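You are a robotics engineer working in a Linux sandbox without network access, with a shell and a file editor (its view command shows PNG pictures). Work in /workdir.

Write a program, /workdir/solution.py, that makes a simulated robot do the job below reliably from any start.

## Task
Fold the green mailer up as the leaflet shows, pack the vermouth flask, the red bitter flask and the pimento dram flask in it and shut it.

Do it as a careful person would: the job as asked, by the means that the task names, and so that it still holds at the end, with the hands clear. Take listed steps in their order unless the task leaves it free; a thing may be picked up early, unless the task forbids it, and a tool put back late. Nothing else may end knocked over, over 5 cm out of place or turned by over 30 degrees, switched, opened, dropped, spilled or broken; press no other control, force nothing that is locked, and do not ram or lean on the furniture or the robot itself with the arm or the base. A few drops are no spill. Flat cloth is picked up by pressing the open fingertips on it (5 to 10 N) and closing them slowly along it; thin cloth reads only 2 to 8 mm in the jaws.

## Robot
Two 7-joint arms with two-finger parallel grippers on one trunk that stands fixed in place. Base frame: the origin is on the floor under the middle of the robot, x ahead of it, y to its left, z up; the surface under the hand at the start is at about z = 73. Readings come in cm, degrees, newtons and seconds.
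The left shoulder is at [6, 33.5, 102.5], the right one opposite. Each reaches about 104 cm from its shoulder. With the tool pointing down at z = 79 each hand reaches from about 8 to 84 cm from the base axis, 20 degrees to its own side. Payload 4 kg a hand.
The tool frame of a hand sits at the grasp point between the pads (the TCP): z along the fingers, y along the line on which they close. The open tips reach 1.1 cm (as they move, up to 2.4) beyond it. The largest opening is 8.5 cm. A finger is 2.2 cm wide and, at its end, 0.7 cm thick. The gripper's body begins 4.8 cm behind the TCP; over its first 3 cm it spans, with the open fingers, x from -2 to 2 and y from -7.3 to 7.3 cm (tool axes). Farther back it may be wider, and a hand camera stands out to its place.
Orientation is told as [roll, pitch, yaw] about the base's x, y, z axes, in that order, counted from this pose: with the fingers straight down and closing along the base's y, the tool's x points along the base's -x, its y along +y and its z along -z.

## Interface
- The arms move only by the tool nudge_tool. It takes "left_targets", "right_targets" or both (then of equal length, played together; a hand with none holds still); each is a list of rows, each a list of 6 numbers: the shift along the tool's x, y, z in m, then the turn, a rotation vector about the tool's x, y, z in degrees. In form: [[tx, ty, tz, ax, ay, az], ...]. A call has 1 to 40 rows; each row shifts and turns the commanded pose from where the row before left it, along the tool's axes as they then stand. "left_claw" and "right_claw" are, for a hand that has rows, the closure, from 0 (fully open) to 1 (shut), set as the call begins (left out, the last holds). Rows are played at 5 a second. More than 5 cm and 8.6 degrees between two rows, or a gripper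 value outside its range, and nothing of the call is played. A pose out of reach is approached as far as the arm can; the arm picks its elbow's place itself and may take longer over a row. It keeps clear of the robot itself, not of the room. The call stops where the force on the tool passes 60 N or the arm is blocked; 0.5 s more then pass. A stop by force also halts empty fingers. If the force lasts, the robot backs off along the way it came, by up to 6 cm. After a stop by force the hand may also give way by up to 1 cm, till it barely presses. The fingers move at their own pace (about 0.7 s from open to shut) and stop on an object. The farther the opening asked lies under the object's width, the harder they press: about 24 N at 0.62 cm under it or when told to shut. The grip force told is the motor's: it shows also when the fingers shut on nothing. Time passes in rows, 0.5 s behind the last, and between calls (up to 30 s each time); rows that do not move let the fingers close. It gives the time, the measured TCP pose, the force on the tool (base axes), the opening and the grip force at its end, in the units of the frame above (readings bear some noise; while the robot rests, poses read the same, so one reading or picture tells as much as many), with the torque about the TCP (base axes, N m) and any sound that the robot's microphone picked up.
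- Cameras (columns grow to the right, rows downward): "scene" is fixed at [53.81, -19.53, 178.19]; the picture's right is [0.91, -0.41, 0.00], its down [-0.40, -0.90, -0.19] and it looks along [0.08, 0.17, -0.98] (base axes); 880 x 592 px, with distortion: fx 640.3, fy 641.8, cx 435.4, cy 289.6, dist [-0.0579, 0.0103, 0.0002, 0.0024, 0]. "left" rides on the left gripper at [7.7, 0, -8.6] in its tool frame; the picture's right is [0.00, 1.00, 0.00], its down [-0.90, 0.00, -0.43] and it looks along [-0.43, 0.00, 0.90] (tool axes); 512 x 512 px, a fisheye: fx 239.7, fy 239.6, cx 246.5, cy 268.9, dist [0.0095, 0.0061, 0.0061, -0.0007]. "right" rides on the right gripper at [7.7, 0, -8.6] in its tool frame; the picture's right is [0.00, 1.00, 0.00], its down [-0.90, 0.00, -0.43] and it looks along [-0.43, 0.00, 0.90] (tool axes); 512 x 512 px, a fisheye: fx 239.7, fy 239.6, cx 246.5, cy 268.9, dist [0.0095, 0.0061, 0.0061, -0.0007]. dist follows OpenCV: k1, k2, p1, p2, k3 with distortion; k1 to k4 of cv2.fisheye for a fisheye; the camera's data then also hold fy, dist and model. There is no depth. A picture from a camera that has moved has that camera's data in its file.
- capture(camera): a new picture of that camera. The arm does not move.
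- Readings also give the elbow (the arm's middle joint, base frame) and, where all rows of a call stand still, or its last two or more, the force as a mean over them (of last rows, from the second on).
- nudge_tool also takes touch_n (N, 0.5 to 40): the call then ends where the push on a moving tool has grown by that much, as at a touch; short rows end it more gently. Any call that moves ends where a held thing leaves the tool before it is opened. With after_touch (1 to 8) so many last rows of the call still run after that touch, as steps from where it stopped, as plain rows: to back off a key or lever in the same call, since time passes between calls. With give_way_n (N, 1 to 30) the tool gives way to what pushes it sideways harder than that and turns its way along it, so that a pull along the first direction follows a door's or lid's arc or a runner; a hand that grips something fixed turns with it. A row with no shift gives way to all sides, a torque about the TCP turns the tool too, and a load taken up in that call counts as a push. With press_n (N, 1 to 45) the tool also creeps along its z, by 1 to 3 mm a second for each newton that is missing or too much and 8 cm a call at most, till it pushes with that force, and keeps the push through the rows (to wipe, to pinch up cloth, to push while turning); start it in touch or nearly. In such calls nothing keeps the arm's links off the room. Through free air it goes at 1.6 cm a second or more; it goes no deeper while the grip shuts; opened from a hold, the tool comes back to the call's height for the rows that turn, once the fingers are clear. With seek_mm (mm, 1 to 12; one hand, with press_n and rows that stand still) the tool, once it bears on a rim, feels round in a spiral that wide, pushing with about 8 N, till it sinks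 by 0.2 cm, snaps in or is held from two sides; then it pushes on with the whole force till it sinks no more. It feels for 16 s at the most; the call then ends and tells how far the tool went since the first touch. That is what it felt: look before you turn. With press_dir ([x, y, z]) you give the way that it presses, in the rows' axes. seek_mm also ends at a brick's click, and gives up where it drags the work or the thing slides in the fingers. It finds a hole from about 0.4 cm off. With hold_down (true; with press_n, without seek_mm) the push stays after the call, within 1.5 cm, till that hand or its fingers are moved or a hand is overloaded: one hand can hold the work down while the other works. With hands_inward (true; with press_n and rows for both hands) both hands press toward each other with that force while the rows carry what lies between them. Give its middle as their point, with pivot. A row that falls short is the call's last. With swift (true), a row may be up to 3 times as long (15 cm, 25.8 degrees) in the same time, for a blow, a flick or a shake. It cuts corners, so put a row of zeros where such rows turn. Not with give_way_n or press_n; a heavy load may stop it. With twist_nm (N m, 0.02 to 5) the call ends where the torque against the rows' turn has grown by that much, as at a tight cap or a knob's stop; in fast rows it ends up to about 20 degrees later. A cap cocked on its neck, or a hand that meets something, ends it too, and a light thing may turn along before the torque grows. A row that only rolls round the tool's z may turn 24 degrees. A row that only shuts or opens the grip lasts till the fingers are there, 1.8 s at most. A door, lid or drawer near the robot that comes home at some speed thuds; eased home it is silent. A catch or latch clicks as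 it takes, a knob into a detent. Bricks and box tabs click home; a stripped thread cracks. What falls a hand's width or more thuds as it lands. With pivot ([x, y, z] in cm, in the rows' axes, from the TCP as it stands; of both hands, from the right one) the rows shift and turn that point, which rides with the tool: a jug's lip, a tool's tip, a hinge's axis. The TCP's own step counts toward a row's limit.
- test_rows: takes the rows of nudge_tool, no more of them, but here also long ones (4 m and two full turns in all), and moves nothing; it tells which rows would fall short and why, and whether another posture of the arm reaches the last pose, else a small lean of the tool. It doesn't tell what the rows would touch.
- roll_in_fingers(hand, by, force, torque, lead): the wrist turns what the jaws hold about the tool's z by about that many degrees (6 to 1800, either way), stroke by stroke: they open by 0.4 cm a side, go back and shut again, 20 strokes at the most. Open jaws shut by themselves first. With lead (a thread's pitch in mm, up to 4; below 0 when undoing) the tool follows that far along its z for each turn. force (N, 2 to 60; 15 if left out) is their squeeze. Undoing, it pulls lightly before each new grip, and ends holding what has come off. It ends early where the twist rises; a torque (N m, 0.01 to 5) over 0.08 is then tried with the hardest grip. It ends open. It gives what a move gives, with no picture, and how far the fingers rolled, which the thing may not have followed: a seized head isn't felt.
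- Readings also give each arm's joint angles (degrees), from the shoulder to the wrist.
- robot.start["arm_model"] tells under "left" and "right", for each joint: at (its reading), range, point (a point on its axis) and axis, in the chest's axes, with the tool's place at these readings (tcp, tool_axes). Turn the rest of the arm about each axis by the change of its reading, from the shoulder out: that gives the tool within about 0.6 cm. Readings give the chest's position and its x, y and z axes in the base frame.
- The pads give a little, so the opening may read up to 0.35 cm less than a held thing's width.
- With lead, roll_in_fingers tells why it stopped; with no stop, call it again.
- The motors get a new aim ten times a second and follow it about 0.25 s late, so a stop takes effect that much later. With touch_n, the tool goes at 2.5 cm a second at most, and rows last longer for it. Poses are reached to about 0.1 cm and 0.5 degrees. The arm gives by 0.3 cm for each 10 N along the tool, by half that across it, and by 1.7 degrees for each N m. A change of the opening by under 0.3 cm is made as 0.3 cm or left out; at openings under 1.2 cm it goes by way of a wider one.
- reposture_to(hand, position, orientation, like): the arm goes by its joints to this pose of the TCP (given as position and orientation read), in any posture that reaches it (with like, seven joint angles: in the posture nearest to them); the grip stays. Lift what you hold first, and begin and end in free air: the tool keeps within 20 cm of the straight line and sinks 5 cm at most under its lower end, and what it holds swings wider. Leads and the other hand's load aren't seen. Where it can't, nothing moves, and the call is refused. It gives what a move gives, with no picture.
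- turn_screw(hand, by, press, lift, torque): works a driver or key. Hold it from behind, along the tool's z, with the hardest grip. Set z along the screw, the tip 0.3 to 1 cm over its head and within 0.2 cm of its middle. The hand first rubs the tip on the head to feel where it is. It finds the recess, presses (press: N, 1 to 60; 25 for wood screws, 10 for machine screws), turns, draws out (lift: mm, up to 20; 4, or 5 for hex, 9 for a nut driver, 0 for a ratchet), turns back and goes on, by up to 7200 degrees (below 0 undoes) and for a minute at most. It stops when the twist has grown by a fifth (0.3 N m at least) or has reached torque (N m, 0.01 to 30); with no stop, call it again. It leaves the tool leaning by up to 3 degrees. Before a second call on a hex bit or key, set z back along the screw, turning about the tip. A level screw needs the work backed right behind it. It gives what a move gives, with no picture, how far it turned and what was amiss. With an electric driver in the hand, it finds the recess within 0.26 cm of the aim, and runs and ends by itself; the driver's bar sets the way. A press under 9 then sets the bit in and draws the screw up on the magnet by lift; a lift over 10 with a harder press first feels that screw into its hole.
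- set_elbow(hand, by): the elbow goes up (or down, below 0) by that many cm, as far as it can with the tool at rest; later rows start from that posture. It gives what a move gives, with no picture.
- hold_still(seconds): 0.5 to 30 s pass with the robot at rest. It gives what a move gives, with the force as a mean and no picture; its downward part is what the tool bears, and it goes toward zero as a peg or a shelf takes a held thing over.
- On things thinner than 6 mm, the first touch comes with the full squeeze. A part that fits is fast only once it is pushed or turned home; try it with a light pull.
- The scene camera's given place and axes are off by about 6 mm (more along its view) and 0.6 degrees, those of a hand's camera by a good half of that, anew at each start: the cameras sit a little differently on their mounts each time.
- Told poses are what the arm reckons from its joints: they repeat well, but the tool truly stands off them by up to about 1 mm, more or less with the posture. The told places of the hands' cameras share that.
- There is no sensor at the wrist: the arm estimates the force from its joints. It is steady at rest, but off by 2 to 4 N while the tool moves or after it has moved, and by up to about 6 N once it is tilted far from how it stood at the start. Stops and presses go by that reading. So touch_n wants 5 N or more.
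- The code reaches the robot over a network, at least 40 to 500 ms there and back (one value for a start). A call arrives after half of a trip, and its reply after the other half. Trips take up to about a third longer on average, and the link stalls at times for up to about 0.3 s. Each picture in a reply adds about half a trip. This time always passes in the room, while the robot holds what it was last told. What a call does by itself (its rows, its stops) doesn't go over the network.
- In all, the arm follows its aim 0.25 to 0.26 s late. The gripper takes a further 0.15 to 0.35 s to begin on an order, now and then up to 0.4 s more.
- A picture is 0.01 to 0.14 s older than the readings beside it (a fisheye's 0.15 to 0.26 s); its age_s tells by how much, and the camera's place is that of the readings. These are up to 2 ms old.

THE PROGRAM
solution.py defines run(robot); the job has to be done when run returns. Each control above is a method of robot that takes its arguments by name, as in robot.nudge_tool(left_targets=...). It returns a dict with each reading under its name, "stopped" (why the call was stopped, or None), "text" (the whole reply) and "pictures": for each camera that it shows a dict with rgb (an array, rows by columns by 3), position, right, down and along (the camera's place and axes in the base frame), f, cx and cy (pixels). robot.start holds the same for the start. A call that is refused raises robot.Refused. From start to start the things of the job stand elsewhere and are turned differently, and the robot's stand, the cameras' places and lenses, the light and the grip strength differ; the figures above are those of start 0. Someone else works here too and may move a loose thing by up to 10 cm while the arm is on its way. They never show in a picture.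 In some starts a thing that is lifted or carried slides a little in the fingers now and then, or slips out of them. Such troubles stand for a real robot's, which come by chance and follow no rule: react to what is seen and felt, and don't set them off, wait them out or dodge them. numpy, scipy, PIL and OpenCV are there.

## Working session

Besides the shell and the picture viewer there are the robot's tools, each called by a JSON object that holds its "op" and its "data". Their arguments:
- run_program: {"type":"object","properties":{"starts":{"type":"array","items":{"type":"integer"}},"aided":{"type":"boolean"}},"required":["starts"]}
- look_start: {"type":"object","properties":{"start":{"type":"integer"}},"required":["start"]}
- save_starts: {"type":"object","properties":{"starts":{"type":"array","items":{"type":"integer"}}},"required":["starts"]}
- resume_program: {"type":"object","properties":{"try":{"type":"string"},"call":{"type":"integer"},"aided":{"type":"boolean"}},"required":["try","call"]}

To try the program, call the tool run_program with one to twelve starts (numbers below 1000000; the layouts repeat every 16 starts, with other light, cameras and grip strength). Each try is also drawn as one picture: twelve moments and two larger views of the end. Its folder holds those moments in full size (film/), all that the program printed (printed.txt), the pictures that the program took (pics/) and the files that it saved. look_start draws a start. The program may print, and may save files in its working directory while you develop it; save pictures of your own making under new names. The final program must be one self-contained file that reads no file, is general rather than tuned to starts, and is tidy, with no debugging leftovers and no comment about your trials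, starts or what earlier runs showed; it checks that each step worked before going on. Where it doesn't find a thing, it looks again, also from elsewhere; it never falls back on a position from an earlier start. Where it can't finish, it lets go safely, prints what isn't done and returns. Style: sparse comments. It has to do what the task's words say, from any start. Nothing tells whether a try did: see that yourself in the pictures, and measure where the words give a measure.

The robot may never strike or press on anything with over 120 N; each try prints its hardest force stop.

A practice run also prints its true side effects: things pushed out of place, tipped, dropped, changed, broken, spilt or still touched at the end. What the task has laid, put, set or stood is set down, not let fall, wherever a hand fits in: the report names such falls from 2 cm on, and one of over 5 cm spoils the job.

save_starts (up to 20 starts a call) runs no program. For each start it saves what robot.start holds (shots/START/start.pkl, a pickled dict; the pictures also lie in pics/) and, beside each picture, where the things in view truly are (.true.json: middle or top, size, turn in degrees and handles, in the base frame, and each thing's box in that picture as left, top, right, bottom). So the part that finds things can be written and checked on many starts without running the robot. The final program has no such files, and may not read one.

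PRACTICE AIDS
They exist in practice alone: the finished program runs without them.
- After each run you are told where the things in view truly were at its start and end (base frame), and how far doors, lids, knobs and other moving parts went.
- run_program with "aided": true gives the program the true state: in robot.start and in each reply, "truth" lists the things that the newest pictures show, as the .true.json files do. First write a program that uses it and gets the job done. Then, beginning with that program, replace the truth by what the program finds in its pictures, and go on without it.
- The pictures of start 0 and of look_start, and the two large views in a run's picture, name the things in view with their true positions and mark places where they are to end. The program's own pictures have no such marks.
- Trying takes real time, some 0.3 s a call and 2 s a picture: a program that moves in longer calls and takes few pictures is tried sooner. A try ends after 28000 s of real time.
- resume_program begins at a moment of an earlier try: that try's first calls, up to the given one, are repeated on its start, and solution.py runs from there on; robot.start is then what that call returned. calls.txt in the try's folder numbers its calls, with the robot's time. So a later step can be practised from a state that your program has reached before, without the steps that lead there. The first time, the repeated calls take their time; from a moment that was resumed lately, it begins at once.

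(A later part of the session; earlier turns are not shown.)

{"op": "run_program", "data": {"starts": [128,129,130,131,132,133,134,135,136,137,138,142]}}

```text
start 128: the program ran to its end; ended at 885 s after 440 calls; force stops 0; side effects: none; picture: runs/064_start128/film.png
truly, at the start (base frame, cm): green mailer middle [53.8, 22.7, 73.1], turned -71.0 degrees; vermouth flask middle [59.7, -15.2, 74.1], turned 76.0 degrees; green mailer inside top [54.1, 22.8, 73.3], turned -71.0 degrees; red bitter flask middle [53.7, -26.9, 74.1], turned 41.0 degrees; pimento dram flask middle [73.1, -22.5, 74.1], turned 26.0 degrees; green mailer left outer wall middle [49.7, 34.6, 73.1], turned to -0.0 degrees (shut 90.0, open 0.0); green mailer left wall top middle [48.7, 37.5, 73.1], turned to 0.0 degrees (shut 90.0, open 0.0); green mailer front wall middle [45.6, 19.9, 73.1], turned to 0.0 degrees (shut 90.0, open 0.0); green mailer left front ear middle [41.8, 31.4, 73.1], turned to -0.0 degrees (shut 90.0, open 0.0); green mailer left back ear middle [57.9, 36.9, 73.1], turned to 0.0 degrees (shut 90.0, open 0.0); green mailer back wall middle [62.0, 25.5, 73.1], turned to -0.0 degrees (shut 90.0, open 0.0); green mailer left inner wall middle [47.7, 40.4, 73.1], turned to 0.0 degrees (shut 90.0, open 0.0); green mailer left lid wing middle [66.7, 38.4, 73.1], turned to 0.0 degrees (shut 90.0, open 0.0); green mailer lid middle [70.0, 28.2, 73.1], turned to -0.0 degrees (shut 90.0, open 0.0); green mailer right outer wall middle [57.8, 10.8, 73.1], turned to -0.0 degrees (shut 90.0, open 0.0); green mailer right front ear middle [49.6, 8.5, 73.1], turned to -0.0 degrees (shut 90.0, open 0.0)
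truly, at the end (base frame, cm): green mailer middle [54.5, 7.0, 73.1], turned -99.0 degrees; green mailer left wall top middle [56.0, 16.4, 78.6], turned to 92.6 degrees (shut 90.0, open 0.0); green mailer left outer wall middle [56.0, 16.7, 75.9], turned to 89.5 degrees (shut 90.0, open 0.0); green mailer left lid wing middle [55.8, 15.4, 76.4], turned to 93.5 degrees (shut 90.0, open 0.0); green mailer left inner wall middle [55.9, 16.0, 75.9], turned to 86.6 degrees (shut 90.0, open 0.0); green mailer right wall top middle [52.9, -2.4, 78.6], turned to 92.7 degrees (shut 90.0, open 0.0); green mailer right outer wall middle [52.9, -2.8, 75.9], turned to 89.5 degrees (shut 90.0, open 0.0); green mailer lid middle [54.5, 7.0, 78.4], turned to 91.2 degrees (shut 90.0, open 0.0); green mailer right lid wing middle [53.1, -1.5, 76.4], turned to 92.6 degrees (shut 90.0, open 0.0); green mailer right inner wall middle [53.0, -2.1, 75.9], turned to 86.6 degrees (shut 90.0, open 0.0); green mailer front wall middle [48.6, 7.9, 75.9], turned to 89.3 degrees (shut 90.0, open 0.0); green mailer tuck flap middle [48.9, 7.9, 75.8], turned to 88.3 degrees (shut 90.0, open 0.0); green mailer back wall middle [60.2, 6.0, 75.9], turned to 91.1 degrees (shut 90.0, open 0.0)
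truly, parts that move: green mailer left outer wall turns from 90 (shut) to 0 (open) degrees: -0 at the start, -0 to 90.5 on the way, 89.5 at the end; green mailer left wall top turns from 90 (shut) to 0 (open) degrees: 0 at the start, -0.1 to 99.5 on the way, 92.6 at the end; green mailer front wall turns from 90 (shut) to 0 (open) degrees: 0 at the start, 0 to 130.8 on the way, 89.3 at the end; green mailer left front ear turns from 90 (shut) to 0 (open) degrees: -0 at the start, -0 to 155.5 on the way, 89.5 at the end; green mailer left back ear turns from 90 (shut) to 0 (open) degrees: 0 at the start, -1.7 to 156.3 on the way, 89.5 at the end; green mailer back wall turns from 90 (shut) to 0 (open) degrees: -0 at the start, -0 to 135.1 on the way, 91.1 at the end; green mailer left inner wall turns from 90 (shut) to 0 (open) degrees: 0 at the start, 0 to 108.4 on the way, 86.6 at the end; green mailer left lid wing turns from 90 (shut) to 0 (open) degrees: 0 at the start, -0.1 to 160.3 on the way, 93.5 at the end

start 129: the program ran to its end; ended at 751 s after 438 calls; force stops 0; side effects: none; picture: runs/064_start129/film.png
truly, at the start (base frame, cm): green mailer middle [42.6, 16.0, 73.1], turned -94.0 degrees; vermouth flask middle [31.9, -9.3, 74.1], turned 152.0 degrees; green mailer inside top [43.0, 16.0, 73.3], turned -94.0 degrees; red bitter flask middle [57.6, -3.6, 74.1], turned 110.0 degrees; pimento dram flask middle [56.7, -16.8, 74.1], turned 165.0 degrees; green mailer back wall middle [51.2, 15.5, 73.1], turned to -0.0 degrees (shut 90.0, open 0.0); green mailer left back ear middle [51.8, 27.5, 73.1], turned to 0.0 degrees (shut 90.0, open 0.0); green mailer lid middle [59.7, 14.9, 73.1], turned to -0.0 degrees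 (shut 90.0, open 0.0); green mailer left outer wall middle [43.4, 28.6, 73.1], turned to -0.0 degrees (shut 90.0, open 0.0); green mailer left lid wing middle [60.5, 25.6, 73.1], turned to 0.0 degrees (shut 90.0, open 0.0); green mailer left wall top middle [43.6, 31.7, 73.1], turned to 0.0 degrees (shut 90.0, open 0.0); green mailer left inner wall middle [43.8, 34.7, 73.1], turned to 0.0 degrees (shut 90.0, open 0.0); green mailer right back ear middle [50.3, 3.4, 73.1], turned to 0.0 degrees (shut 90.0, open 0.0); green mailer front wall middle [34.0, 16.6, 73.1], turned to 0.0 degrees (shut 90.0, open 0.0); green mailer left front ear middle [34.8, 28.6, 73.1], turned to -0.0 degrees (shut 90.0, open 0.0); green mailer right lid wing middle [59.1, 4.2, 73.1], turned to 0.0 degrees (shut 90.0, open 0.0)
truly, at the end (base frame, cm): green mailer middle [43.7, 13.7, 73.1], turned -89.0 degrees; green mailer left wall top middle [43.6, 23.3, 78.6], turned to 92.6 degrees (shut 90.0, open 0.0); green mailer right wall top middle [43.8, 4.2, 78.6], turned to 92.7 degrees (shut 90.0, open 0.0); green mailer left outer wall middle [43.6, 23.6, 75.9], turned to 89.5 degrees (shut 90.0, open 0.0); green mailer left lid wing middle [43.6, 22.3, 76.4], turned to 93.1 degrees (shut 90.0, open 0.0); green mailer left inner wall middle [43.6, 22.9, 75.9], turned to 86.6 degrees (shut 90.0, open 0.0); green mailer right outer wall middle [43.8, 3.9, 75.9], turned to 89.5 degrees (shut 90.0, open 0.0); green mailer right lid wing middle [43.8, 5.2, 76.4], turned to 94.0 degrees (shut 90.0, open 0.0); green mailer right inner wall middle [43.8, 4.6, 75.9], turned to 86.6 degrees (shut 90.0, open 0.0); green mailer lid middle [43.8, 13.7, 78.4], turned to 91.1 degrees (shut 90.0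, open 0.0); green mailer front wall middle [37.8, 13.7, 75.9], turned to 89.2 degrees (shut 90.0, open 0.0); green mailer tuck flap middle [38.1, 13.7, 75.8], turned to 88.4 degrees (shut 90.0, open 0.0); green mailer back wall middle [49.6, 13.8, 75.9], turned to 91.2 degrees (shut 90.0, open 0.0)
truly, parts that move: green mailer back wall turns from 90 (shut) to 0 (open) degrees: -0 at the start, -0 to 135.1 on the way, 91.2 at the end; green mailer left back ear turns from 90 (shut) to 0 (open) degrees: 0 at the start, -1.6 to 157.8 on the way, 89.5 at the end; green mailer lid turns from 90 (shut) to 0 (open) degrees: -0 at the start, -7.5 to 91.2 on the way, 91.1 at the end; green mailer left outer wall turns from 90 (shut) to 0 (open) degrees: -0 at the start, -0 to 90.5 on the way, 89.5 at the end; green mailer left lid wing turns from 90 (shut) to 0 (open) degrees: 0 at the start, -0.1 to 160.3 on the way, 93.1 at the end; green mailer left wall top turns from 90 (shut) to 0 (open) degrees: 0 at the start, -0.1 to 99.3 on the way, 92.6 at the end; green mailer left inner wall turns from 90 (shut) to 0 (open) degrees: 0 at the start, 0 to 109.5 on the way, 86.6 at the end; green mailer right back ear turns from 90 (shut) to 0 (open) degrees: 0 at the start, -1.4 to 160.6 on the way, 89.5 at the end

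start 130: the program ran to its end; ended at 854 s after 449 calls; force stops 0; side effects: none; picture: runs/064_start130/film.png
truly, at the start (base frame, cm): green mailer middle [49.9, 19.2, 73.2], turned -146.0 degrees; vermouth flask middle [59.0, -29.3, 74.1], turned 119.0 degrees; green mailer inside top [50.2, 18.8, 73.3], turned -146.0 degrees; red bitter flask middle [60.4, -16.7, 74.1], turned -168.0 degrees; pimento dram flask middle [42.5, -24.5, 74.1], turned -82.0 degrees; green mailer front wall middle [45.1, 26.3, 73.2], turned to -0.0 degrees (shut 90.0, open 0.0); green mailer back wall middle [54.8, 12.0, 73.2], turned to -0.1 degrees (shut 90.0, open 0.0); green mailer left outer wall middle [60.4, 26.2, 73.2], turned to -0.0 degrees (shut 90.0, open 0.0); green mailer left front ear middle [55.2, 33.0, 73.2], turned to -0.0 degrees (shut 90.0, open 0.0); green mailer right outer wall middle [39.5, 12.1, 73.2], turned to 0.0 degrees (shut 90.0, open 0.0); green mailer left wall top middle [62.9, 28.0, 73.2], turned to -0.0 degrees (shut 90.0, open 0.0); green mailer left back ear middle [64.7, 18.9, 73.2], turned to -0.0 degrees (shut 90.0, open 0.0); green mailer right front ear middle [35.1, 19.4, 73.2], turned to 0.0 degrees (shut 90.0, open 0.0); green mailer right back ear middle [44.7, 5.3, 73.2], turned to 0.0 degrees (shut 90.0, open 0.0); green mailer right wall top middle [36.9, 10.4, 73.2], turned to -0.0 degrees (shut 90.0, open 0.0); green mailer left inner wall middle [65.4, 29.7, 73.2], turned to 0.0 degrees (shut 90.0, open 0.0)
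truly, at the end (base frame, cm): green mailer left wall top middle [44.0, 23.4, 78.6], turned to 92.5 degrees (shut 90.0, open 0.0); green mailer right wall top middle [43.2, 4.4, 78.6], turned to 92.7 degrees (shut 90.0, open 0.0); green mailer left outer wall middle [44.0, 23.7, 75.9], turned to 89.5 degrees (shut 90.0, open 0.0); green mailer left lid wing middle [43.9, 22.5, 76.4], turned to 92.8 degrees (shut 90.0, open 0.0); green mailer left inner wall middle [44.0, 23.0, 75.9], turned to 86.7 degrees (shut 90.0, open 0.0); green mailer right outer wall middle [43.1, 4.0, 75.9], turned to 89.5 degrees (shut 90.0, open 0.0); green mailer right lid wing middle [43.2, 5.3, 76.4], turned to 93.8 degrees (shut 90.0, open 0.0); green mailer right inner wall middle [43.2, 4.8, 75.9], turned to 86.5 degrees (shut 90.0, open 0.0); green mailer lid middle [43.6, 13.9, 78.4], turned to 91.1 degrees (shut 90.0, open 0.0); green mailer front wall middle [37.6, 14.1, 75.9], turned to 89.3 degrees (shut 90.0, open 0.0); green mailer tuck flap middle [37.9, 14.1, 75.8], turned to 88.4 degrees (shut 90.0, open 0.0); green mailer back wall middle [49.4, 13.6, 75.9], turned to 91.2 degrees (shut 90.0, open 0.0)
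truly, parts that move: green mailer front wall turns from 90 (shut) to 0 (open) degrees: -0 at the start, -0 to 131.7 on the way, 89.3 at the end; green mailer back wall turns from 90 (shut) to 0 (open) degrees: -0.1 at the start, -0.1 to 135.1 on the way, 91.2 at the end; green mailer left outer wall turns from 90 (shut) to 0 (open) degrees: -0 at the start, -0.1 to 90.5 on the way, 89.5 at the end; green mailer left front ear turns from 90 (shut) to 0 (open) degrees: -0 at the start, -0 to 155.9 on the way, 89.5 at the end; green mailer right outer wall turns from 90 (shut) to 0 (open) degrees: 0 at the start, 0 to 90.5 on the way, 89.5 at the end; green mailer left wall top turns from 90 (shut) to 0 (open) degrees: -0 at the start, -0.1 to 99.4 on the way, 92.5 at the end; green mailer left back ear turns from 90 (shut) to 0 (open) degrees: -0 at the start, -1.7 to 156.1 on the way, 89.5 at the end; green mailer right front ear turns from 90 (shut) to 0 (open) degrees: 0 at the start, 0 to 159 on the way, 89.5 at the end
pimento dram flask: the flask is not in the jaws

start 131: the program ran to its end; ended at 839 s after 500 calls; force stops 0; side effects: none; picture: runs/064_start131/film.png
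truly, at the start (base frame, cm): green mailer middle [36.9, 20.9, 73.1], turned -112.0 degrees; vermouth flask middle [43.8, -6.4, 74.1], turned 133.0 degrees; green mailer inside top [37.3, 20.7, 73.3], turned -112.0 degrees; red bitter flask middle [46.8, -18.0, 74.1], turned 126.0 degrees; pimento dram flask middle [59.6, -9.4, 74.1], turned -52.0 degrees; green mailer left back ear middle [49.3, 29.0, 73.1], turned to 0.0 degrees (shut 90.0, open 0.0); green mailer back wall middle [45.0, 17.7, 73.1], turned to -0.0 degrees (shut 90.0, open 0.0); green mailer left lid wing middle [57.0, 24.5, 73.1], turned to 0.0 degrees (shut 90.0, open 0.0); green mailer lid middle [52.9, 14.6, 73.1], turned to -0.0 degrees (shut 90.0, open 0.0); green mailer left outer wall middle [41.6, 32.6, 73.1], turned to -0.0 degrees (shut 90.0, open 0.0); green mailer left wall top middle [42.7, 35.5, 73.1], turned to 0.0 degrees (shut 90.0, open 0.0); green mailer left inner wall middle [43.8, 38.3, 73.1], turned to 0.0 degrees (shut 90.0, open 0.0); green mailer tuck flap middle [60.4, 11.6, 73.1], turned to -0.0 degrees (shut 90.0, open 0.0); green mailer left front ear middle [33.5, 35.3, 73.1], turned to -0.0 degrees (shut 90.0, open 0.0); green mailer right back ear middle [40.4, 6.5, 73.1], turned to 0.0 degrees (shut 90.0, open 0.0); green mailer right lid wing middle [49.1, 4.6, 73.1], turned to 0.0 degrees (shut 90.0, open 0.0)
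truly, at the end (base frame, cm): green mailer middle [41.0, 18.0, 73.1], turned -89.0 degrees; green mailer left wall top middle [40.9, 27.5, 78.6], turned to 92.8 degrees (shut 90.0, open 0.0); green mailer right wall top middle [41.2, 8.4, 78.6], turned to 92.8 degrees (shut 90.0, open 0.0); green mailer left outer wall middle [40.9, 27.8, 75.9], turned to 89.5 degrees (shut 90.0, open 0.0); green mailer left lid wing middle [40.8, 26.5, 76.4], turned to 94.8 degrees (shut 90.0, open 0.0); green mailer right outer wall middle [41.2, 8.1, 75.9], turned to 89.5 degrees (shut 90.0, open 0.0); green mailer left inner wall middle [40.9, 27.1, 75.9], turned to 86.5 degrees (shut 90.0, open 0.0); green mailer right lid wing middle [41.2, 9.4, 76.4], turned to 94.3 degrees (shut 90.0, open 0.0); green mailer right inner wall middle [41.2, 8.8, 75.9], turned to 86.5 degrees (shut 90.0, open 0.0); green mailer lid middle [41.1, 18.0, 78.4], turned to 90.9 degrees (shut 90.0, open 0.0); green mailer front wall middle [35.1, 17.8, 75.9], turned to 89.0 degrees (shut 90.0, open 0.0); green mailer tuck flap middle [35.4, 17.9, 75.8], turned to 88.6 degrees (shut 90.0, open 0.0); green mailer back wall middle [46.9, 18.1, 75.9], turned to 91.4 degrees (shut 90.0, open 0.0)
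truly, parts that move: green mailer left back ear turns from 90 (shut) to 0 (open) degrees: 0 at the start, -1.7 to 157.1 on the way, 89.5 at the end; green mailer back wall turns from 90 (shut) to 0 (open) degrees: -0 at the start, -0 to 135.1 on the way, 91.4 at the end; green mailer left lid wing turns from 90 (shut) to 0 (open) degrees: 0 at the start, -0.1 to 162 on the way, 94.8 at the end; green mailer lid turns from 90 (shut) to 0 (open) degrees: -0 at the start, -7.8 to 91 on the way, 90.9 at the end; green mailer left outer wall turns from 90 (shut) to 0 (open) degrees: -0 at the start, -0 to 90.5 on the way, 89.5 at the end; green mailer left wall top turns from 90 (shut) to 0 (open) degrees: 0 at the start, -0.1 to 99 on the way, 92.8 at the end; green mailer left inner wall turns from 90 (shut) to 0 (open) degrees: 0 at the start, 0 to 110 on the way, 86.5 at the end; green mailer tuck flap turns from 90 (shut) to 0 (open) degrees: -0 at the start, -0 to 120 on the way, 88.6 at the end
vermouth flask: the flask is not in the jaws
vermouth flask: the flask is not in the jaws
the right hand fell short

start 132: the program ran to its end; ended at 798 s after 495 calls; force stops 0; side effects: none; picture: runs/064_start132/film.png
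truly, at the start (base frame, cm): green mailer middle [45.2, 28.2, 73.2], turned 21.0 degrees; vermouth flask middle [47.0, -16.5, 74.1], turned 95.0 degrees; green mailer inside top [45.0, 28.6, 73.3], turned 21.0 degrees; red bitter flask middle [35.9, -0.2, 74.1], turned -81.0 degrees; pimento dram flask middle [52.6, -2.8, 74.1], turned -92.0 degrees; green mailer right back ear middle [53.4, 40.5, 73.2], turned to -0.0 degrees (shut 90.0, open 0.0); green mailer right outer wall middle [56.9, 32.7, 73.2], turned to 0.0 degrees (shut 90.0, open 0.0); green mailer right wall top middle [59.8, 33.8, 73.2], turned to -0.0 degrees (shut 90.0, open 0.0); green mailer right inner wall middle [62.6, 34.9, 73.2], turned to 0.0 degrees (shut 90.0, open 0.0); green mailer right lid wing middle [49.0, 48.2, 73.1], turned to 0.0 degrees (shut 90.0, open 0.0); green mailer back wall middle [42.1, 36.3, 73.2], turned to -0.1 degrees (shut 90.0, open 0.0); green mailer right front ear middle [59.5, 24.5, 73.2], turned to -0.0 degrees (shut 90.0, open 0.0); green mailer lid middle [39.0, 44.2, 73.1], turned to 0.0 degrees (shut 90.0, open 0.0); leaflet middle [78.6, 26.5, 86.3], turned -93.0 degrees; green mailer front wall middle [48.2, 20.1, 73.2], turned to -0.0 degrees (shut 90.0, open 0.0); green mailer left front ear middle [36.9, 15.9, 73.2], turned to -0.0 degrees (shut 90.0, open 0.0)
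truly, at the end (base frame, cm): green mailer left wall top middle [39.0, 27.4, 78.6], turned to 92.5 degrees (shut 90.0, open 0.0); green mailer right wall top middle [40.2, 8.4, 78.6], turned to 92.7 degrees (shut 90.0, open 0.0); green mailer left outer wall middle [39.0, 27.7, 75.9], turned to 89.5 degrees (shut 90.0, open 0.0); green mailer right outer wall middle [40.2, 8.1, 75.9], turned to 89.5 degrees (shut 90.0, open 0.0); green mailer right lid wing middle [40.1, 9.3, 76.4], turned to 91.3 degrees (shut 90.0, open 0.0); green mailer left lid wing middle [39.0, 26.4, 76.4], turned to 94.1 degrees (shut 90.0, open 0.0); green mailer left inner wall middle [39.0, 27.0, 75.9], turned to 86.7 degrees (shut 90.0, open 0.0); green mailer right inner wall middle [40.1, 8.8, 75.9], turned to 86.6 degrees (shut 90.0, open 0.0); green mailer lid middle [39.6, 17.9, 78.4], turned to 91.1 degrees (shut 90.0, open 0.0); green mailer front wall middle [33.7, 17.5, 75.9], turned to 89.2 degrees (shut 90.0, open 0.0); green mailer tuck flap middle [34.0, 17.5, 75.8], turned to 88.4 degrees (shut 90.0, open 0.0); green mailer back wall middle [45.4, 18.3, 75.9], turned to 91.2 degrees (shut 90.0, open 0.0)
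truly, parts that move: green mailer right back ear turns from 90 (shut) to 0 (open) degrees: -0 at the start, -1.4 to 157.8 on the way, 89.5 at the end; green mailer right outer wall turns from 90 (shut) to 0 (open) degrees: 0 at the start, -0.2 to 90.5 on the way, 89.5 at the end; green mailer right wall top turns from 90 (shut) to 0 (open) degrees: -0 at the start, -0.1 to 97.8 on the way, 92.7 at the end; green mailer right inner wall turns from 90 (shut) to 0 (open) degrees: 0 at the start, 0 to 110 on the way, 86.6 at the end; green mailer right lid wing turns from 90 (shut) to 0 (open) degrees: 0 at the start, 0 to 155.5 on the way, 91.3 at the end; green mailer back wall turns from 90 (shut) to 0 (open) degrees: -0.1 at the start, -0.1 to 135.1 on the way, 91.2 at the end; green mailer right front ear turns from 90 (shut) to 0 (open) degrees: -0 at the start, -0 to 156.7 on the way, 89.5 at the end; green mailer lid turns from 90 (shut) to 0 (open) degrees: 0 at the start, -8.5 to 91.2 on the way, 91.1 at the end
vermouth flask: the flask is not in the jaws

start 133: the program ran to its end; ended at 796 s after 416 calls; force stops 0; side effects: none; picture: runs/064_start133/film.png
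truly, at the start (base frame, cm): green mailer middle [31.8, 4.0, 73.2], turned -91.0 degrees; vermouth flask middle [27.8, -17.6, 74.4], turned 39.0 degrees; green mailer inside top [32.2, 3.9, 73.3], turned -91.0 degrees; red bitter flask middle [41.3, -31.2, 74.1], turned 80.0 degrees; pimento dram flask middle [47.4, -20.8, 74.1], turned 16.0 degrees; green mailer left lid wing middle [49.2, 14.4, 73.2], turned to 0.0 degrees (shut 90.0, open 0.0); green mailer left back ear middle [40.5, 15.9, 73.2], turned to 0.0 degrees (shut 90.0, open 0.0); green mailer lid middle [48.9, 3.7, 73.2], turned to 0.0 degrees (shut 90.0, open 0.0); green mailer back wall middle [40.5, 3.8, 73.2], turned to -0.0 degrees (shut 90.0, open 0.0); green mailer tuck flap middle [57.1, 3.5, 73.1], turned to 0.0 degrees (shut 90.0, open 0.0); green mailer left outer wall middle [32.0, 16.6, 73.2], turned to -0.0 degrees (shut 90.0, open 0.0); green mailer left wall top middle [32.0, 19.6, 73.2], turned to -0.0 degrees (shut 90.0, open 0.0); green mailer right lid wing middle [48.9, -7.0, 73.2], turned to 0.0 degrees (shut 90.0, open 0.0); green mailer left inner wall middle [32.1, 22.7, 73.2], turned to -0.0 degrees (shut 90.0, open 0.0); green mailer right back ear middle [40.1, -8.3, 73.2], turned to -0.0 degrees (shut 90.0, open 0.0); green mailer left front ear middle [23.5, 16.2, 73.1], turned to -0.0 degrees (shut 90.0, open 0.0)
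truly, at the end (base frame, cm): green mailer right wall top middle [42.6, 6.7, 78.6], turned to 92.7 degrees (shut 90.0, open 0.0); green mailer left wall top middle [41.9, 25.7, 78.6], turned to 93.0 degrees (shut 90.0, open 0.0); green mailer right outer wall middle [42.7, 6.4, 75.9], turned to 89.5 degrees (shut 90.0, open 0.0); green mailer right lid wing middle [42.6, 7.6, 76.4], turned to 93.6 degrees (shut 90.0, open 0.0); green mailer right inner wall middle [42.6, 7.1, 75.9], turned to 86.5 degrees (shut 90.0, open 0.0); green mailer left outer wall middle [41.8, 26.1, 75.9], turned to 89.5 degrees (shut 90.0, open 0.0); green mailer left lid wing middle [41.9, 24.8, 76.4], turned to 93.8 degrees (shut 90.0, open 0.0); green mailer left inner wall middle [41.9, 25.3, 75.9], turned to 86.3 degrees (shut 90.0, open 0.0); green mailer lid middle [42.3, 16.2, 78.4], turned to 91.0 degrees (shut 90.0, open 0.0); green mailer front wall middle [36.3, 16.0, 75.9], turned to 89.1 degrees (shut 90.0, open 0.0); green mailer tuck flap middle [36.6, 16.0, 75.8], turned to 88.5 degrees (shut 90.0, open 0.0); green mailer back wall middle [48.1, 16.5, 75.9], turned to 91.3 degrees (shut 90.0, open 0.0); leaflet middle [81.0, 3.4, 86.3], turned -88.0 degrees
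truly, parts that move: green mailer left lid wing turns from 90 (shut) to 0 (open) degrees: 0 at the start, -0.3 to 162.2 on the way, 93.8 at the end; green mailer left back ear turns from 90 (shut) to 0 (open) degrees: 0 at the start, -1.6 to 157.2 on the way, 89.5 at the end; green mailer lid turns from 90 (shut) to 0 (open) degrees: 0 at the start, -9 to 91.1 on the way, 91 at the end; green mailer back wall turns from 90 (shut) to 0 (open) degrees: -0 at the start, -0 to 135 on the way, 91.3 at the end; green mailer tuck flap turns from 90 (shut) to 0 (open) degrees: 0 at the start, 0 to 119.6 on the way, 88.5 at the end; green mailer left outer wall turns from 90 (shut) to 0 (open) degrees: -0 at the start, -0 to 90.5 on the way, 89.5 at the end; green mailer left wall top turns from 90 (shut) to 0 (open) degrees: -0 at the start, -0 to 98.9 on the way, 93 at the end; green mailer right lid wing turns from 90 (shut) to 0 (open) degrees: 0 at the start, 0 to 161 on the way, 93.6 at the end

start 134: the program ran to its end; ended at 845 s after 433 calls; force stops 0; side effects: none; picture: runs/064_start134/film.png
truly, at the start (base frame, cm): green mailer middle [40.3, 20.4, 73.1], turned -64.0 degrees; vermouth flask middle [38.3, -4.7, 74.1], turned 139.0 degrees; green mailer inside top [40.7, 20.6, 73.3], turned -64.0 degrees; red bitter flask middle [33.9, -22.0, 74.1], turned -115.0 degrees; pimento dram flask middle [49.0, -14.7, 74.1], turned 130.0 degrees; green mailer back wall middle [48.1, 24.2, 73.1], turned to -0.0 degrees (shut 90.0, open 0.0); green mailer lid middle [55.7, 27.9, 73.1], turned to -0.0 degrees (shut 90.0, open 0.0); green mailer left back ear middle [42.7, 35.0, 73.1], turned to 0.0 degrees (shut 90.0, open 0.0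); green mailer left lid wing middle [51.2, 37.6, 73.1], turned to 0.0 degrees (shut 90.0, open 0.0); green mailer left outer wall middle [34.8, 31.8, 73.1], turned to -0.0 degrees (shut 90.0, open 0.0); green mailer right back ear middle [53.3, 13.3, 73.1], turned to 0.0 degrees (shut 90.0, open 0.0); green mailer left wall top middle [33.5, 34.5, 73.1], turned to 0.0 degrees (shut 90.0, open 0.0); green mailer right lid wing middle [60.6, 18.4, 73.1], turned to 0.0 degrees (shut 90.0, open 0.0); green mailer tuck flap middle [63.0, 31.5, 73.1], turned to -0.0 degrees (shut 90.0, open 0.0); green mailer front wall middle [32.6, 16.7, 73.1], turned to 0.0 degrees (shut 90.0, open 0.0); green mailer left inner wall middle [32.1, 37.3, 73.1], turned to 0.0 degrees (shut 90.0, open 0.0)
truly, at the end (base frame, cm): green mailer left wall top middle [43.0, 23.8, 78.6], turned to 92.7 degrees (shut 90.0, open 0.0); green mailer right wall top middle [45.8, 5.0, 78.6], turned to 92.7 degrees (shut 90.0, open 0.0); green mailer left outer wall middle [43.0, 24.1, 75.9], turned to 89.5 degrees (shut 90.0, open 0.0); green mailer left lid wing middle [43.1, 22.9, 76.4], turned to 92.9 degrees (shut 90.0, open 0.0); green mailer left inner wall middle [43.1, 23.4, 75.9], turned to 86.5 degrees (shut 90.0, open 0.0); green mailer right outer wall middle [45.9, 4.6, 75.9], turned to 89.5 degrees (shut 90.0, open 0.0); green mailer right lid wing middle [45.6, 5.9, 76.4], turned to 93.0 degrees (shut 90.0, open 0.0); green mailer right inner wall middle [45.7, 5.3, 75.9], turned to 86.6 degrees (shut 90.0, open 0.0); green mailer lid middle [44.5, 14.4, 78.4], turned to 91.1 degrees (shut 90.0, open 0.0); green mailer front wall middle [38.5, 13.5, 75.9], turned to 89.2 degrees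 (shut 90.0, open 0.0); green mailer tuck flap middle [38.8, 13.6, 75.8], turned to 88.5 degrees (shut 90.0, open 0.0); green mailer back wall middle [50.2, 15.2, 75.9], turned to 91.2 degrees (shut 90.0, open 0.0)
truly, parts that move: green mailer back wall turns from 90 (shut) to 0 (open) degrees: -0 at the start, -0 to 135.1 on the way, 91.2 at the end; green mailer lid turns from 90 (shut) to 0 (open) degrees: -0 at the start, -6.8 to 91.1 on the way, 91.1 at the end; green mailer left back ear turns from 90 (shut) to 0 (open) degrees: 0 at the start, -1.6 to 155.8 on the way, 89.5 at the end; green mailer left lid wing turns from 90 (shut) to 0 (open) degrees: 0 at the start, -0.5 to 159.7 on the way, 92.9 at the end; green mailer left outer wall turns from 90 (shut) to 0 (open) degrees: -0 at the start, -0 to 90.5 on the way, 89.5 at the end; green mailer right back ear turns from 90 (shut) to 0 (open) degrees: 0 at the start, -1.4 to 162.8 on the way, 90.1 at the end; green mailer left wall top turns from 90 (shut) to 0 (open) degrees: 0 at the start, -0.1 to 99.1 on the way, 92.7 at the end; green mailer right lid wing turns from 90 (shut) to 0 (open) degrees: 0 at the start, 0 to 159 on the way, 93 at the end

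start 135: the program ran to its end; ended at 731 s after 430 calls; force stops 0; side effects: none; picture: runs/064_start135/film.png
truly, at the start (base frame, cm): green mailer middle [41.5, 22.1, 73.1], turned -82.0 degrees; vermouth flask middle [27.0, -9.0, 74.1], turned -82.0 degrees; green mailer inside top [41.9, 22.2, 73.3], turned -82.0 degrees; red bitter flask middle [36.1, -23.9, 74.1], turned -45.0 degrees; pimento dram flask middle [49.4, -8.9, 74.1], turned -17.0 degrees; green mailer left back ear middle [48.1, 35.3, 73.1], turned to 0.0 degrees (shut 90.0, open 0.0); green mailer left lid wing middle [57.0, 35.2, 73.1], turned to 0.0 degrees (shut 90.0, open 0.0); green mailer back wall middle [50.0, 23.4, 73.1], turned to -0.0 degrees (shut 90.0, open 0.0); green mailer left outer wall middle [39.6, 34.6, 73.1], turned to -0.0 degrees (shut 90.0, open 0.0); green mailer lid middle [58.4, 24.6, 73.1], turned to -0.0 degrees (shut 90.0, open 0.0); green mailer left wall top middle [39.2, 37.7, 73.1], turned to 0.0 degrees (shut 90.0, open 0.0); green mailer left inner wall middle [38.8, 40.7, 73.1], turned to 0.0 degrees (shut 90.0, open 0.0); green mailer tuck flap middle [66.5, 25.8, 73.1], turned to -0.0 degrees (shut 90.0, open 0.0); green mailer left front ear middle [31.3, 32.9, 73.1], turned to -0.0 degrees (shut 90.0, open 0.0); green mailer right lid wing middle [60.1, 14.0, 73.1], turned to 0.0 degrees (shut 90.0, open 0.0); green mailer front wall middle [32.9, 20.9, 73.1], turned to 0.0 degrees (shut 90.0, open 0.0)
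truly, at the end (base frame, cm): green mailer middle [42.1, 18.7, 73.1], turned -88.0 degrees; green mailer left wall top middle [41.9, 28.2, 78.6], turned to 92.6 degrees (shut 90.0, open 0.0); green mailer right wall top middle [42.4, 9.2, 78.6], turned to 92.6 degrees (shut 90.0, open 0.0); green mailer left outer wall middle [41.9, 28.6, 75.9], turned to 89.5 degrees (shut 90.0, open 0.0); green mailer left lid wing middle [41.9, 27.3, 76.4], turned to 93.3 degrees (shut 90.0, open 0.0); green mailer left inner wall middle [41.9, 27.9, 75.9], turned to 86.6 degrees (shut 90.0, open 0.0); green mailer right outer wall middle [42.4, 8.9, 75.9], turned to 89.5 degrees (shut 90.0, open 0.0); green mailer right lid wing middle [42.3, 10.2, 76.4], turned to 94.8 degrees (shut 90.0, open 0.0); green mailer right inner wall middle [42.4, 9.6, 75.9], turned to 86.6 degrees (shut 90.0, open 0.0); green mailer lid middle [42.2, 18.7, 78.4], turned to 91.0 degrees (shut 90.0, open 0.0); green mailer front wall middle [36.2, 18.6, 75.9], turned to 89.1 degrees (shut 90.0, open 0.0); green mailer tuck flap middle [36.5, 18.6, 75.8], turned to 88.5 degrees (shut 90.0, open 0.0); green mailer back wall middle [48.0, 18.9, 75.9], turned to 91.3 degrees (shut 90.0, open 0.0)
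truly, parts that move: green mailer left back ear turns from 90 (shut) to 0 (open) degrees: 0 at the start, -2 to 156 on the way, 89.5 at the end; green mailer left lid wing turns from 90 (shut) to 0 (open) degrees: 0 at the start, 0 to 160.1 on the way, 93.3 at the end; green mailer back wall turns from 90 (shut) to 0 (open) degrees: -0 at the start, -0 to 135.3 on the way, 91.3 at the end; green mailer left outer wall turns from 90 (shut) to 0 (open) degrees: -0 at the start, -0 to 90.5 on the way, 89.5 at the end; green mailer lid turns from 90 (shut) to 0 (open) degrees: -0 at the start, -7.4 to 91.1 on the way, 91 at the end; green mailer left wall top turns from 90 (shut) to 0 (open) degrees: 0 at the start, -0.1 to 98.9 on the way, 92.6 at the end; green mailer left inner wall turns from 90 (shut) to 0 (open) degrees: 0 at the start, 0 to 108.9 on the way, 86.6 at the end; green mailer tuck flap turns from 90 (shut) to 0 (open) degrees: -0 at the start, -0 to 120.4 on the way, 88.5 at the end

start 136: the program ran to its end; ended at 778 s after 460 calls; force stops 0; side effects: none; picture: runs/064_start136/film.png
truly, at the start (base frame, cm): green mailer middle [46.5, 9.2, 73.2], turned -126.0 degrees; vermouth flask middle [37.1, -14.1, 74.2], turned -4.0 degrees; green mailer inside top [46.8, 8.9, 73.3], turned -126.0 degrees; red bitter flask middle [60.5, -10.8, 74.4], turned -115.0 degrees; pimento dram flask middle [61.8, -21.7, 74.1], turned 57.0 degrees; green mailer left front ear middle [46.6, 23.9, 73.2], turned to -0.0 degrees (shut 90.0, open 0.0); green mailer left outer wall middle [53.8, 19.4, 73.2], turned to -0.0 degrees (shut 90.0, open 0.0); green mailer left wall top middle [55.7, 21.9, 73.2], turned to -0.0 degrees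 (shut 90.0, open 0.0); green mailer left inner wall middle [57.4, 24.3, 73.2], turned to -0.0 degrees (shut 90.0, open 0.0); green mailer front wall middle [39.5, 14.2, 73.2], turned to -0.0 degrees (shut 90.0, open 0.0); green mailer left back ear middle [60.5, 14.0, 73.2], turned to -0.0 degrees (shut 90.0, open 0.0); green mailer back wall middle [53.5, 4.1, 73.2], turned to 0.0 degrees (shut 90.0, open 0.0); green mailer right lid wing middle [54.2, -9.7, 73.1], turned to 0.0 degrees (shut 90.0, open 0.0); green mailer right back ear middle [46.3, -5.6, 73.2], turned to 0.0 degrees (shut 90.0, open 0.0); green mailer left lid wing middle [66.7, 7.7, 73.1], turned to 0.0 degrees (shut 90.0, open 0.0); green mailer right front ear middle [32.5, 4.4, 73.2], turned to 0.0 degrees (shut 90.0, open 0.0)
truly, at the end (base frame, cm): green mailer left wall top middle [45.0, 22.6, 78.6], turned to 92.6 degrees (shut 90.0, open 0.0); green mailer right wall top middle [44.7, 3.5, 78.6], turned to 92.8 degrees (shut 90.0, open 0.0); green mailer left outer wall middle [45.0, 22.9, 75.9], turned to 89.5 degrees (shut 90.0, open 0.0); green mailer right outer wall middle [44.7, 3.2, 75.9], turned to 89.5 degrees (shut 90.0, open 0.0); green mailer left lid wing middle [45.0, 21.6, 76.4], turned to 94.9 degrees (shut 90.0, open 0.0); green mailer right lid wing middle [44.7, 4.4, 76.4], turned to 91.5 degrees (shut 90.0, open 0.0); green mailer left inner wall middle [45.0, 22.2, 75.9], turned to 86.7 degrees (shut 90.0, open 0.0); green mailer right inner wall middle [44.7, 3.9, 75.9], turned to 86.5 degrees (shut 90.0, open 0.0); green mailer lid middle [44.9, 13.1, 78.4], turned to 91.1 degrees (shut 90.0, open 0.0); green mailer front wall middle [38.9, 13.1, 75.9], turned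 to 89.2 degrees (shut 90.0, open 0.0); green mailer tuck flap middle [39.2, 13.1, 75.8], turned to 88.5 degrees (shut 90.0, open 0.0); green mailer back wall middle [50.7, 13.0, 75.9], turned to 91.2 degrees (shut 90.0, open 0.0)
truly, parts that move: green mailer left front ear turns from 90 (shut) to 0 (open) degrees: -0 at the start, -0 to 156.7 on the way, 89.5 at the end; green mailer left outer wall turns from 90 (shut) to 0 (open) degrees: -0 at the start, -0 to 90.5 on the way, 89.5 at the end; green mailer left wall top turns from 90 (shut) to 0 (open) degrees: -0 at the start, -0.1 to 99.2 on the way, 92.6 at the end; green mailer left inner wall turns from 90 (shut) to 0 (open) degrees: -0 at the start, -0 to 107.6 on the way, 86.7 at the end; green mailer front wall turns from 90 (shut) to 0 (open) degrees: -0 at the start, -0 to 133.4 on the way, 89.2 at the end; green mailer left back ear turns from 90 (shut) to 0 (open) degrees: -0 at the start, -1.8 to 157.6 on the way, 89.5 at the end; green mailer back wall turns from 90 (shut) to 0 (open) degrees: 0 at the start, 0 to 135.2 on the way, 91.2 at the end; green mailer right lid wing turns from 90 (shut) to 0 (open) degrees: 0 at the start, 0 to 157.3 on the way, 91.5 at the end

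start 137: the program ran to its end; ended at 786 s after 456 calls; force stops 0; side effects: none; picture: runs/064_start137/film.png
truly, at the start (base frame, cm): green mailer middle [34.4, 23.2, 73.2], turned -111.0 degrees; vermouth flask middle [39.1, -4.1, 74.1], turned 148.0 degrees; green mailer inside top [34.7, 23.0, 73.3], turned -111.0 degrees; red bitter flask middle [37.5, -16.7, 74.1], turned -71.0 degrees; pimento dram flask middle [25.8, -5.5, 74.1], turned -36.0 degrees; green mailer right lid wing middle [46.7, 7.0, 73.1], turned to 0.0 degrees (shut 90.0, open 0.0); green mailer left back ear middle [46.7, 31.4, 73.2], turned to -0.0 degrees (shut 90.0, open 0.0); green mailer left lid wing middle [54.4, 27.0, 73.1], turned to 0.0 degrees (shut 90.0, open 0.0); green mailer back wall middle [42.5, 20.1, 73.2], turned to -0.1 degrees (shut 90.0, open 0.0); green mailer lid middle [50.4, 17.0, 73.1], turned to 0.0 degrees (shut 90.0, open 0.0); green mailer left outer wall middle [38.9, 34.9, 73.2], turned to 0.0 degrees (shut 90.0, open 0.0); green mailer left wall top middle [40.0, 37.8, 73.2], turned to -0.0 degrees (shut 90.0, open 0.0); green mailer tuck flap middle [58.0, 14.1, 73.2], turned to -0.0 degrees (shut 90.0, open 0.0); green mailer right back ear middle [38.0, 8.8, 73.2], turned to -0.0 degrees (shut 90.0, open 0.0); green mailer left inner wall middle [41.1, 40.6, 73.2], turned to 0.0 degrees (shut 90.0, open 0.0); green mailer left front ear middle [30.8, 37.5, 73.2], turned to -0.0 degrees (shut 90.0, open 0.0)
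truly, at the end (base frame, cm): green mailer middle [44.0, 13.4, 73.1], turned -90.0 degrees; green mailer left wall top middle [44.0, 23.0, 78.6], turned to 92.6 degrees (shut 90.0, open 0.0); green mailer right wall top middle [43.9, 3.9, 78.6], turned to 92.8 degrees (shut 90.0, open 0.0); green mailer left outer wall middle [44.0, 23.3, 75.9], turned to 89.5 degrees (shut 90.0, open 0.0); green mailer left lid wing middle [43.9, 22.0, 76.4], turned to 94.4 degrees (shut 90.0, open 0.0); green mailer left inner wall middle [44.0, 22.6, 75.9], turned to 86.6 degrees (shut 90.0, open 0.0); green mailer right outer wall middle [43.9, 3.6, 75.9], turned to 89.5 degrees (shut 90.0, open 0.0); green mailer right lid wing middle [43.9, 4.8, 76.4], turned to 92.4 degrees (shut 90.0, open 0.0); green mailer right inner wall middle [43.9, 4.3, 75.9], turned to 86.4 degrees (shut 90.0, open 0.0); green mailer lid middle [44.0, 13.4, 78.4], turned to 91.0 degrees (shut 90.0, open 0.0); green mailer front wall middle [38.0, 13.4, 75.9], turned to 89.2 degrees (shut 90.0, open 0.0); green mailer tuck flap middle [38.3, 13.4, 75.8], turned to 88.5 degrees (shut 90.0, open 0.0); green mailer back wall middle [49.8, 13.4, 75.9], turned to 91.3 degrees (shut 90.0, open 0.0)
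truly, parts that move: green mailer right lid wing turns from 90 (shut) to 0 (open) degrees: 0 at the start, 0 to 157.8 on the way, 92.4 at the end; green mailer left back ear turns from 90 (shut) to 0 (open) degrees: -0 at the start, -2 to 157.3 on the way, 89.5 at the end; green mailer left lid wing turns from 90 (shut) to 0 (open) degrees: 0 at the start, 0 to 160.8 on the way, 94.4 at the end; green mailer back wall turns from 90 (shut) to 0 (open) degrees: -0.1 at the start, -0.1 to 135.3 on the way, 91.3 at the end; green mailer lid turns from 90 (shut) to 0 (open) degrees: 0 at the start, -7 to 91.1 on the way, 91 at the end; green mailer left outer wall turns from 90 (shut) to 0 (open) degrees: 0 at the start, -0.1 to 90.5 on the way, 89.5 at the end; green mailer left wall top turns from 90 (shut) to 0 (open) degrees: -0 at the start, -0.1 to 99.4 on the way, 92.6 at the end; green mailer tuck flap turns from 90 (shut) to 0 (open) degrees: -0 at the start, -0 to 118.9 on the way, 88.5 at the end

start 138: the program ran to its end; ended at 804 s after 439 calls; force stops 0; side effects: none; picture: runs/064_start138/film.png
truly, at the start (base frame, cm): green mailer middle [42.4, 12.7, 73.2], turned -72.0 degrees; vermouth flask middle [40.4, -4.3, 74.4], turned -95.0 degrees; green mailer inside top [42.7, 12.8, 73.3], turned -72.0 degrees; red bitter flask middle [34.0, -14.1, 74.1], turned -118.0 degrees; pimento dram flask middle [56.2, -8.3, 74.1], turned -45.0 degrees; green mailer left back ear middle [46.8, 26.8, 73.2], turned to 0.0 degrees (shut 90.0, open 0.0); green mailer right inner wall middle [48.1, -5.1, 73.1], turned to 0.0 degrees (shut 90.0, open 0.0); green mailer left lid wing middle [55.6, 28.2, 73.1], turned to 0.0 degrees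 (shut 90.0, open 0.0); green mailer left outer wall middle [38.5, 24.7, 73.2], turned to -0.0 degrees (shut 90.0, open 0.0); green mailer left wall top middle [37.6, 27.7, 73.2], turned to -0.0 degrees (shut 90.0, open 0.0); green mailer right wall top middle [47.1, -2.2, 73.1], turned to -0.0 degrees (shut 90.0, open 0.0); green mailer back wall middle [50.6, 15.3, 73.2], turned to -0.0 degrees (shut 90.0, open 0.0); green mailer left inner wall middle [36.7, 30.5, 73.2], turned to -0.0 degrees (shut 90.0, open 0.0); green mailer right front ear middle [37.9, -1.4, 73.1], turned to -0.0 degrees (shut 90.0, open 0.0); green mailer lid middle [58.7, 17.9, 73.2], turned to 0.0 degrees (shut 90.0, open 0.0); green mailer right outer wall middle [46.2, 0.7, 73.1], turned to -0.0 degrees (shut 90.0, open 0.0)
truly, at the end (base frame, cm): green mailer left wall top middle [43.0, 22.6, 78.6], turned to 92.5 degrees (shut 90.0, open 0.0); green mailer right wall top middle [45.2, 3.7, 78.6], turned to 92.7 degrees (shut 90.0, open 0.0); green mailer left outer wall middle [43.0, 23.0, 75.9], turned to 89.5 degrees (shut 90.0, open 0.0); green mailer left lid wing middle [43.1, 21.7, 76.4], turned to 94.3 degrees (shut 90.0, open 0.0); green mailer left inner wall middle [43.1, 22.3, 75.9], turned to 86.7 degrees (shut 90.0, open 0.0); green mailer right outer wall middle [45.2, 3.4, 75.9], turned to 89.5 degrees (shut 90.0, open 0.0); green mailer right lid wing middle [45.0, 4.7, 76.4], turned to 94.4 degrees (shut 90.0, open 0.0); green mailer right inner wall middle [45.1, 4.1, 75.9], turned to 86.5 degrees (shut 90.0, open 0.0); green mailer lid middle [44.1, 13.2, 78.4], turned to 91.1 degrees (shut 90.0, open 0.0); green mailer front wall middle [38.2, 12.5, 75.9],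 turned to 89.2 degrees (shut 90.0, open 0.0); green mailer tuck flap middle [38.5, 12.6, 75.8], turned to 88.5 degrees (shut 90.0, open 0.0); green mailer back wall middle [49.9, 13.8, 75.9], turned to 91.2 degrees (shut 90.0, open 0.0); leaflet middle [82.2, 29.5, 86.3], turned -90.0 degrees
truly, parts that move: green mailer left back ear turns from 90 (shut) to 0 (open) degrees: 0 at the start, -1.9 to 159.2 on the way, 89.5 at the end; green mailer right inner wall turns from 90 (shut) to 0 (open) degrees: 0 at the start, 0 to 110.4 on the way, 86.5 at the end; green mailer left lid wing turns from 90 (shut) to 0 (open) degrees: 0 at the start, -0.8 to 161.7 on the way, 94.3 at the end; green mailer left outer wall turns from 90 (shut) to 0 (open) degrees: -0 at the start, -0 to 90.6 on the way, 89.5 at the end; green mailer left wall top turns from 90 (shut) to 0 (open) degrees: -0 at the start, -0.1 to 99.3 on the way, 92.5 at the end; green mailer right wall top turns from 90 (shut) to 0 (open) degrees: -0 at the start, -0.1 to 98.8 on the way, 92.7 at the end; green mailer back wall turns from 90 (shut) to 0 (open) degrees: -0 at the start, -0 to 135.3 on the way, 91.2 at the end; green mailer left inner wall turns from 90 (shut) to 0 (open) degrees: -0 at the start, -0 to 111.8 on the way, 86.7 at the end

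start 142: the program ran to its end; ended at 772 s after 434 calls; force stops 0; side effects: none; picture: runs/064_start142/film.png
truly, at the start (base frame, cm): green mailer middle [40.5, 25.7, 73.2], turned -119.0 degrees; vermouth flask middle [61.5, -10.5, 74.1], turned -28.0 degrees; green mailer inside top [40.9, 25.6, 73.3], turned -119.0 degrees; red bitter flask middle [38.3, 1.2, 74.1], turned 67.0 degrees; pimento dram flask middle [35.8, -20.5, 74.1], turned -5.0 degrees; green mailer left inner wall middle [49.7, 42.1, 73.2], turned to 0.0 degrees (shut 90.0, open 0.0); green mailer left wall top middle [48.2, 39.4, 73.2], turned to -0.0 degrees (shut 90.0, open 0.0); green mailer left outer wall middle [46.7, 36.7, 73.2], turned to 0.0 degrees (shut 90.0, open 0.0); green mailer left back ear middle [53.9, 32.1, 73.2], turned to -0.0 degrees (shut 90.0, open 0.0); green mailer left front ear middle [39.0, 40.5, 73.2], turned to -0.0 degrees (shut 90.0, open 0.0); green mailer left lid wing middle [60.9, 26.7, 73.1], turned to 0.0 degrees (shut 90.0, open 0.0); green mailer back wall middle [48.1, 21.5, 73.2], turned to -0.1 degrees (shut 90.0, open 0.0); green mailer front wall middle [33.0, 30.0, 73.2], turned to -0.0 degrees (shut 90.0, open 0.0); green mailer lid middle [55.5, 17.4, 73.1], turned to 0.0 degrees (shut 90.0, open 0.0); green mailer right lid wing middle [50.4, 8.0, 73.1], turned to 0.0 degrees (shut 90.0, open 0.0); green mailer right back ear middle [42.1, 11.0, 73.2], turned to -0.0 degrees (shut 90.0, open 0.0)
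truly, at the end (base frame, cm): green mailer middle [41.9, 18.1, 73.1], turned -89.0 degrees; green mailer left wall top middle [41.8, 27.6, 78.6], turned to 92.6 degrees (shut 90.0, open 0.0); green mailer right wall top middle [42.1, 8.6, 78.6], turned to 93.0 degrees (shut 90.0, open 0.0); green mailer left outer wall middle [41.8, 28.0, 75.9], turned to 89.5 degrees (shut 90.0, open 0.0); green mailer right outer wall middle [42.1, 8.3, 75.9], turned to 89.5 degrees (shut 90.0, open 0.0); green mailer left lid wing middle [41.8, 26.7, 76.4], turned to 94.0 degrees (shut 90.0, open 0.0); green mailer right lid wing middle [42.1, 9.5, 76.4], turned to 92.6 degrees (shut 90.0, open 0.0); green mailer left inner wall middle [41.8, 27.3, 75.9], turned to 86.7 degrees (shut 90.0, open 0.0); green mailer right inner wall middle [42.1, 9.0, 75.9], turned to 86.3 degrees (shut 90.0, open 0.0); green mailer lid middle [42.0, 18.1, 78.4], turned to 91.1 degrees (shut 90.0, open 0.0); green mailer front wall middle [36.0, 18.0, 75.9], turned to 89.2 degrees (shut 90.0, open 0.0); green mailer tuck flap middle [36.3, 18.0, 75.8], turned to 88.4 degrees (shut 90.0, open 0.0); green mailer back wall middle [47.8, 18.2, 75.9], turned to 91.2 degrees (shut 90.0, open 0.0)
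truly, parts that move: green mailer left inner wall turns from 90 (shut) to 0 (open) degrees: 0 at the start, 0 to 110.2 on the way, 86.7 at the end; green mailer left wall top turns from 90 (shut) to 0 (open) degrees: -0 at the start, -0.1 to 99.4 on the way, 92.6 at the end; green mailer left outer wall turns from 90 (shut) to 0 (open) degrees: 0 at the start, -0.1 to 90.5 on the way, 89.5 at the end; green mailer left back ear turns from 90 (shut) to 0 (open) degrees: -0 at the start, -2 to 158 on the way, 89.5 at the end; green mailer left front ear turns from 90 (shut) to 0 (open) degrees: -0 at the start, -0 to 154.9 on the way, 89.5 at the end; green mailer left lid wing turns from 90 (shut) to 0 (open) degrees: 0 at the start, -0.3 to 162 on the way, 94 at the end; green mailer back wall turns from 90 (shut) to 0 (open) degrees: -0.1 at the start, -0.1 to 135.3 on the way, 91.2 at the end; green mailer front wall turns from 90 (shut) to 0 (open) degrees: -0 at the start, -0 to 130.9 on the way, 89.2 at the end
```

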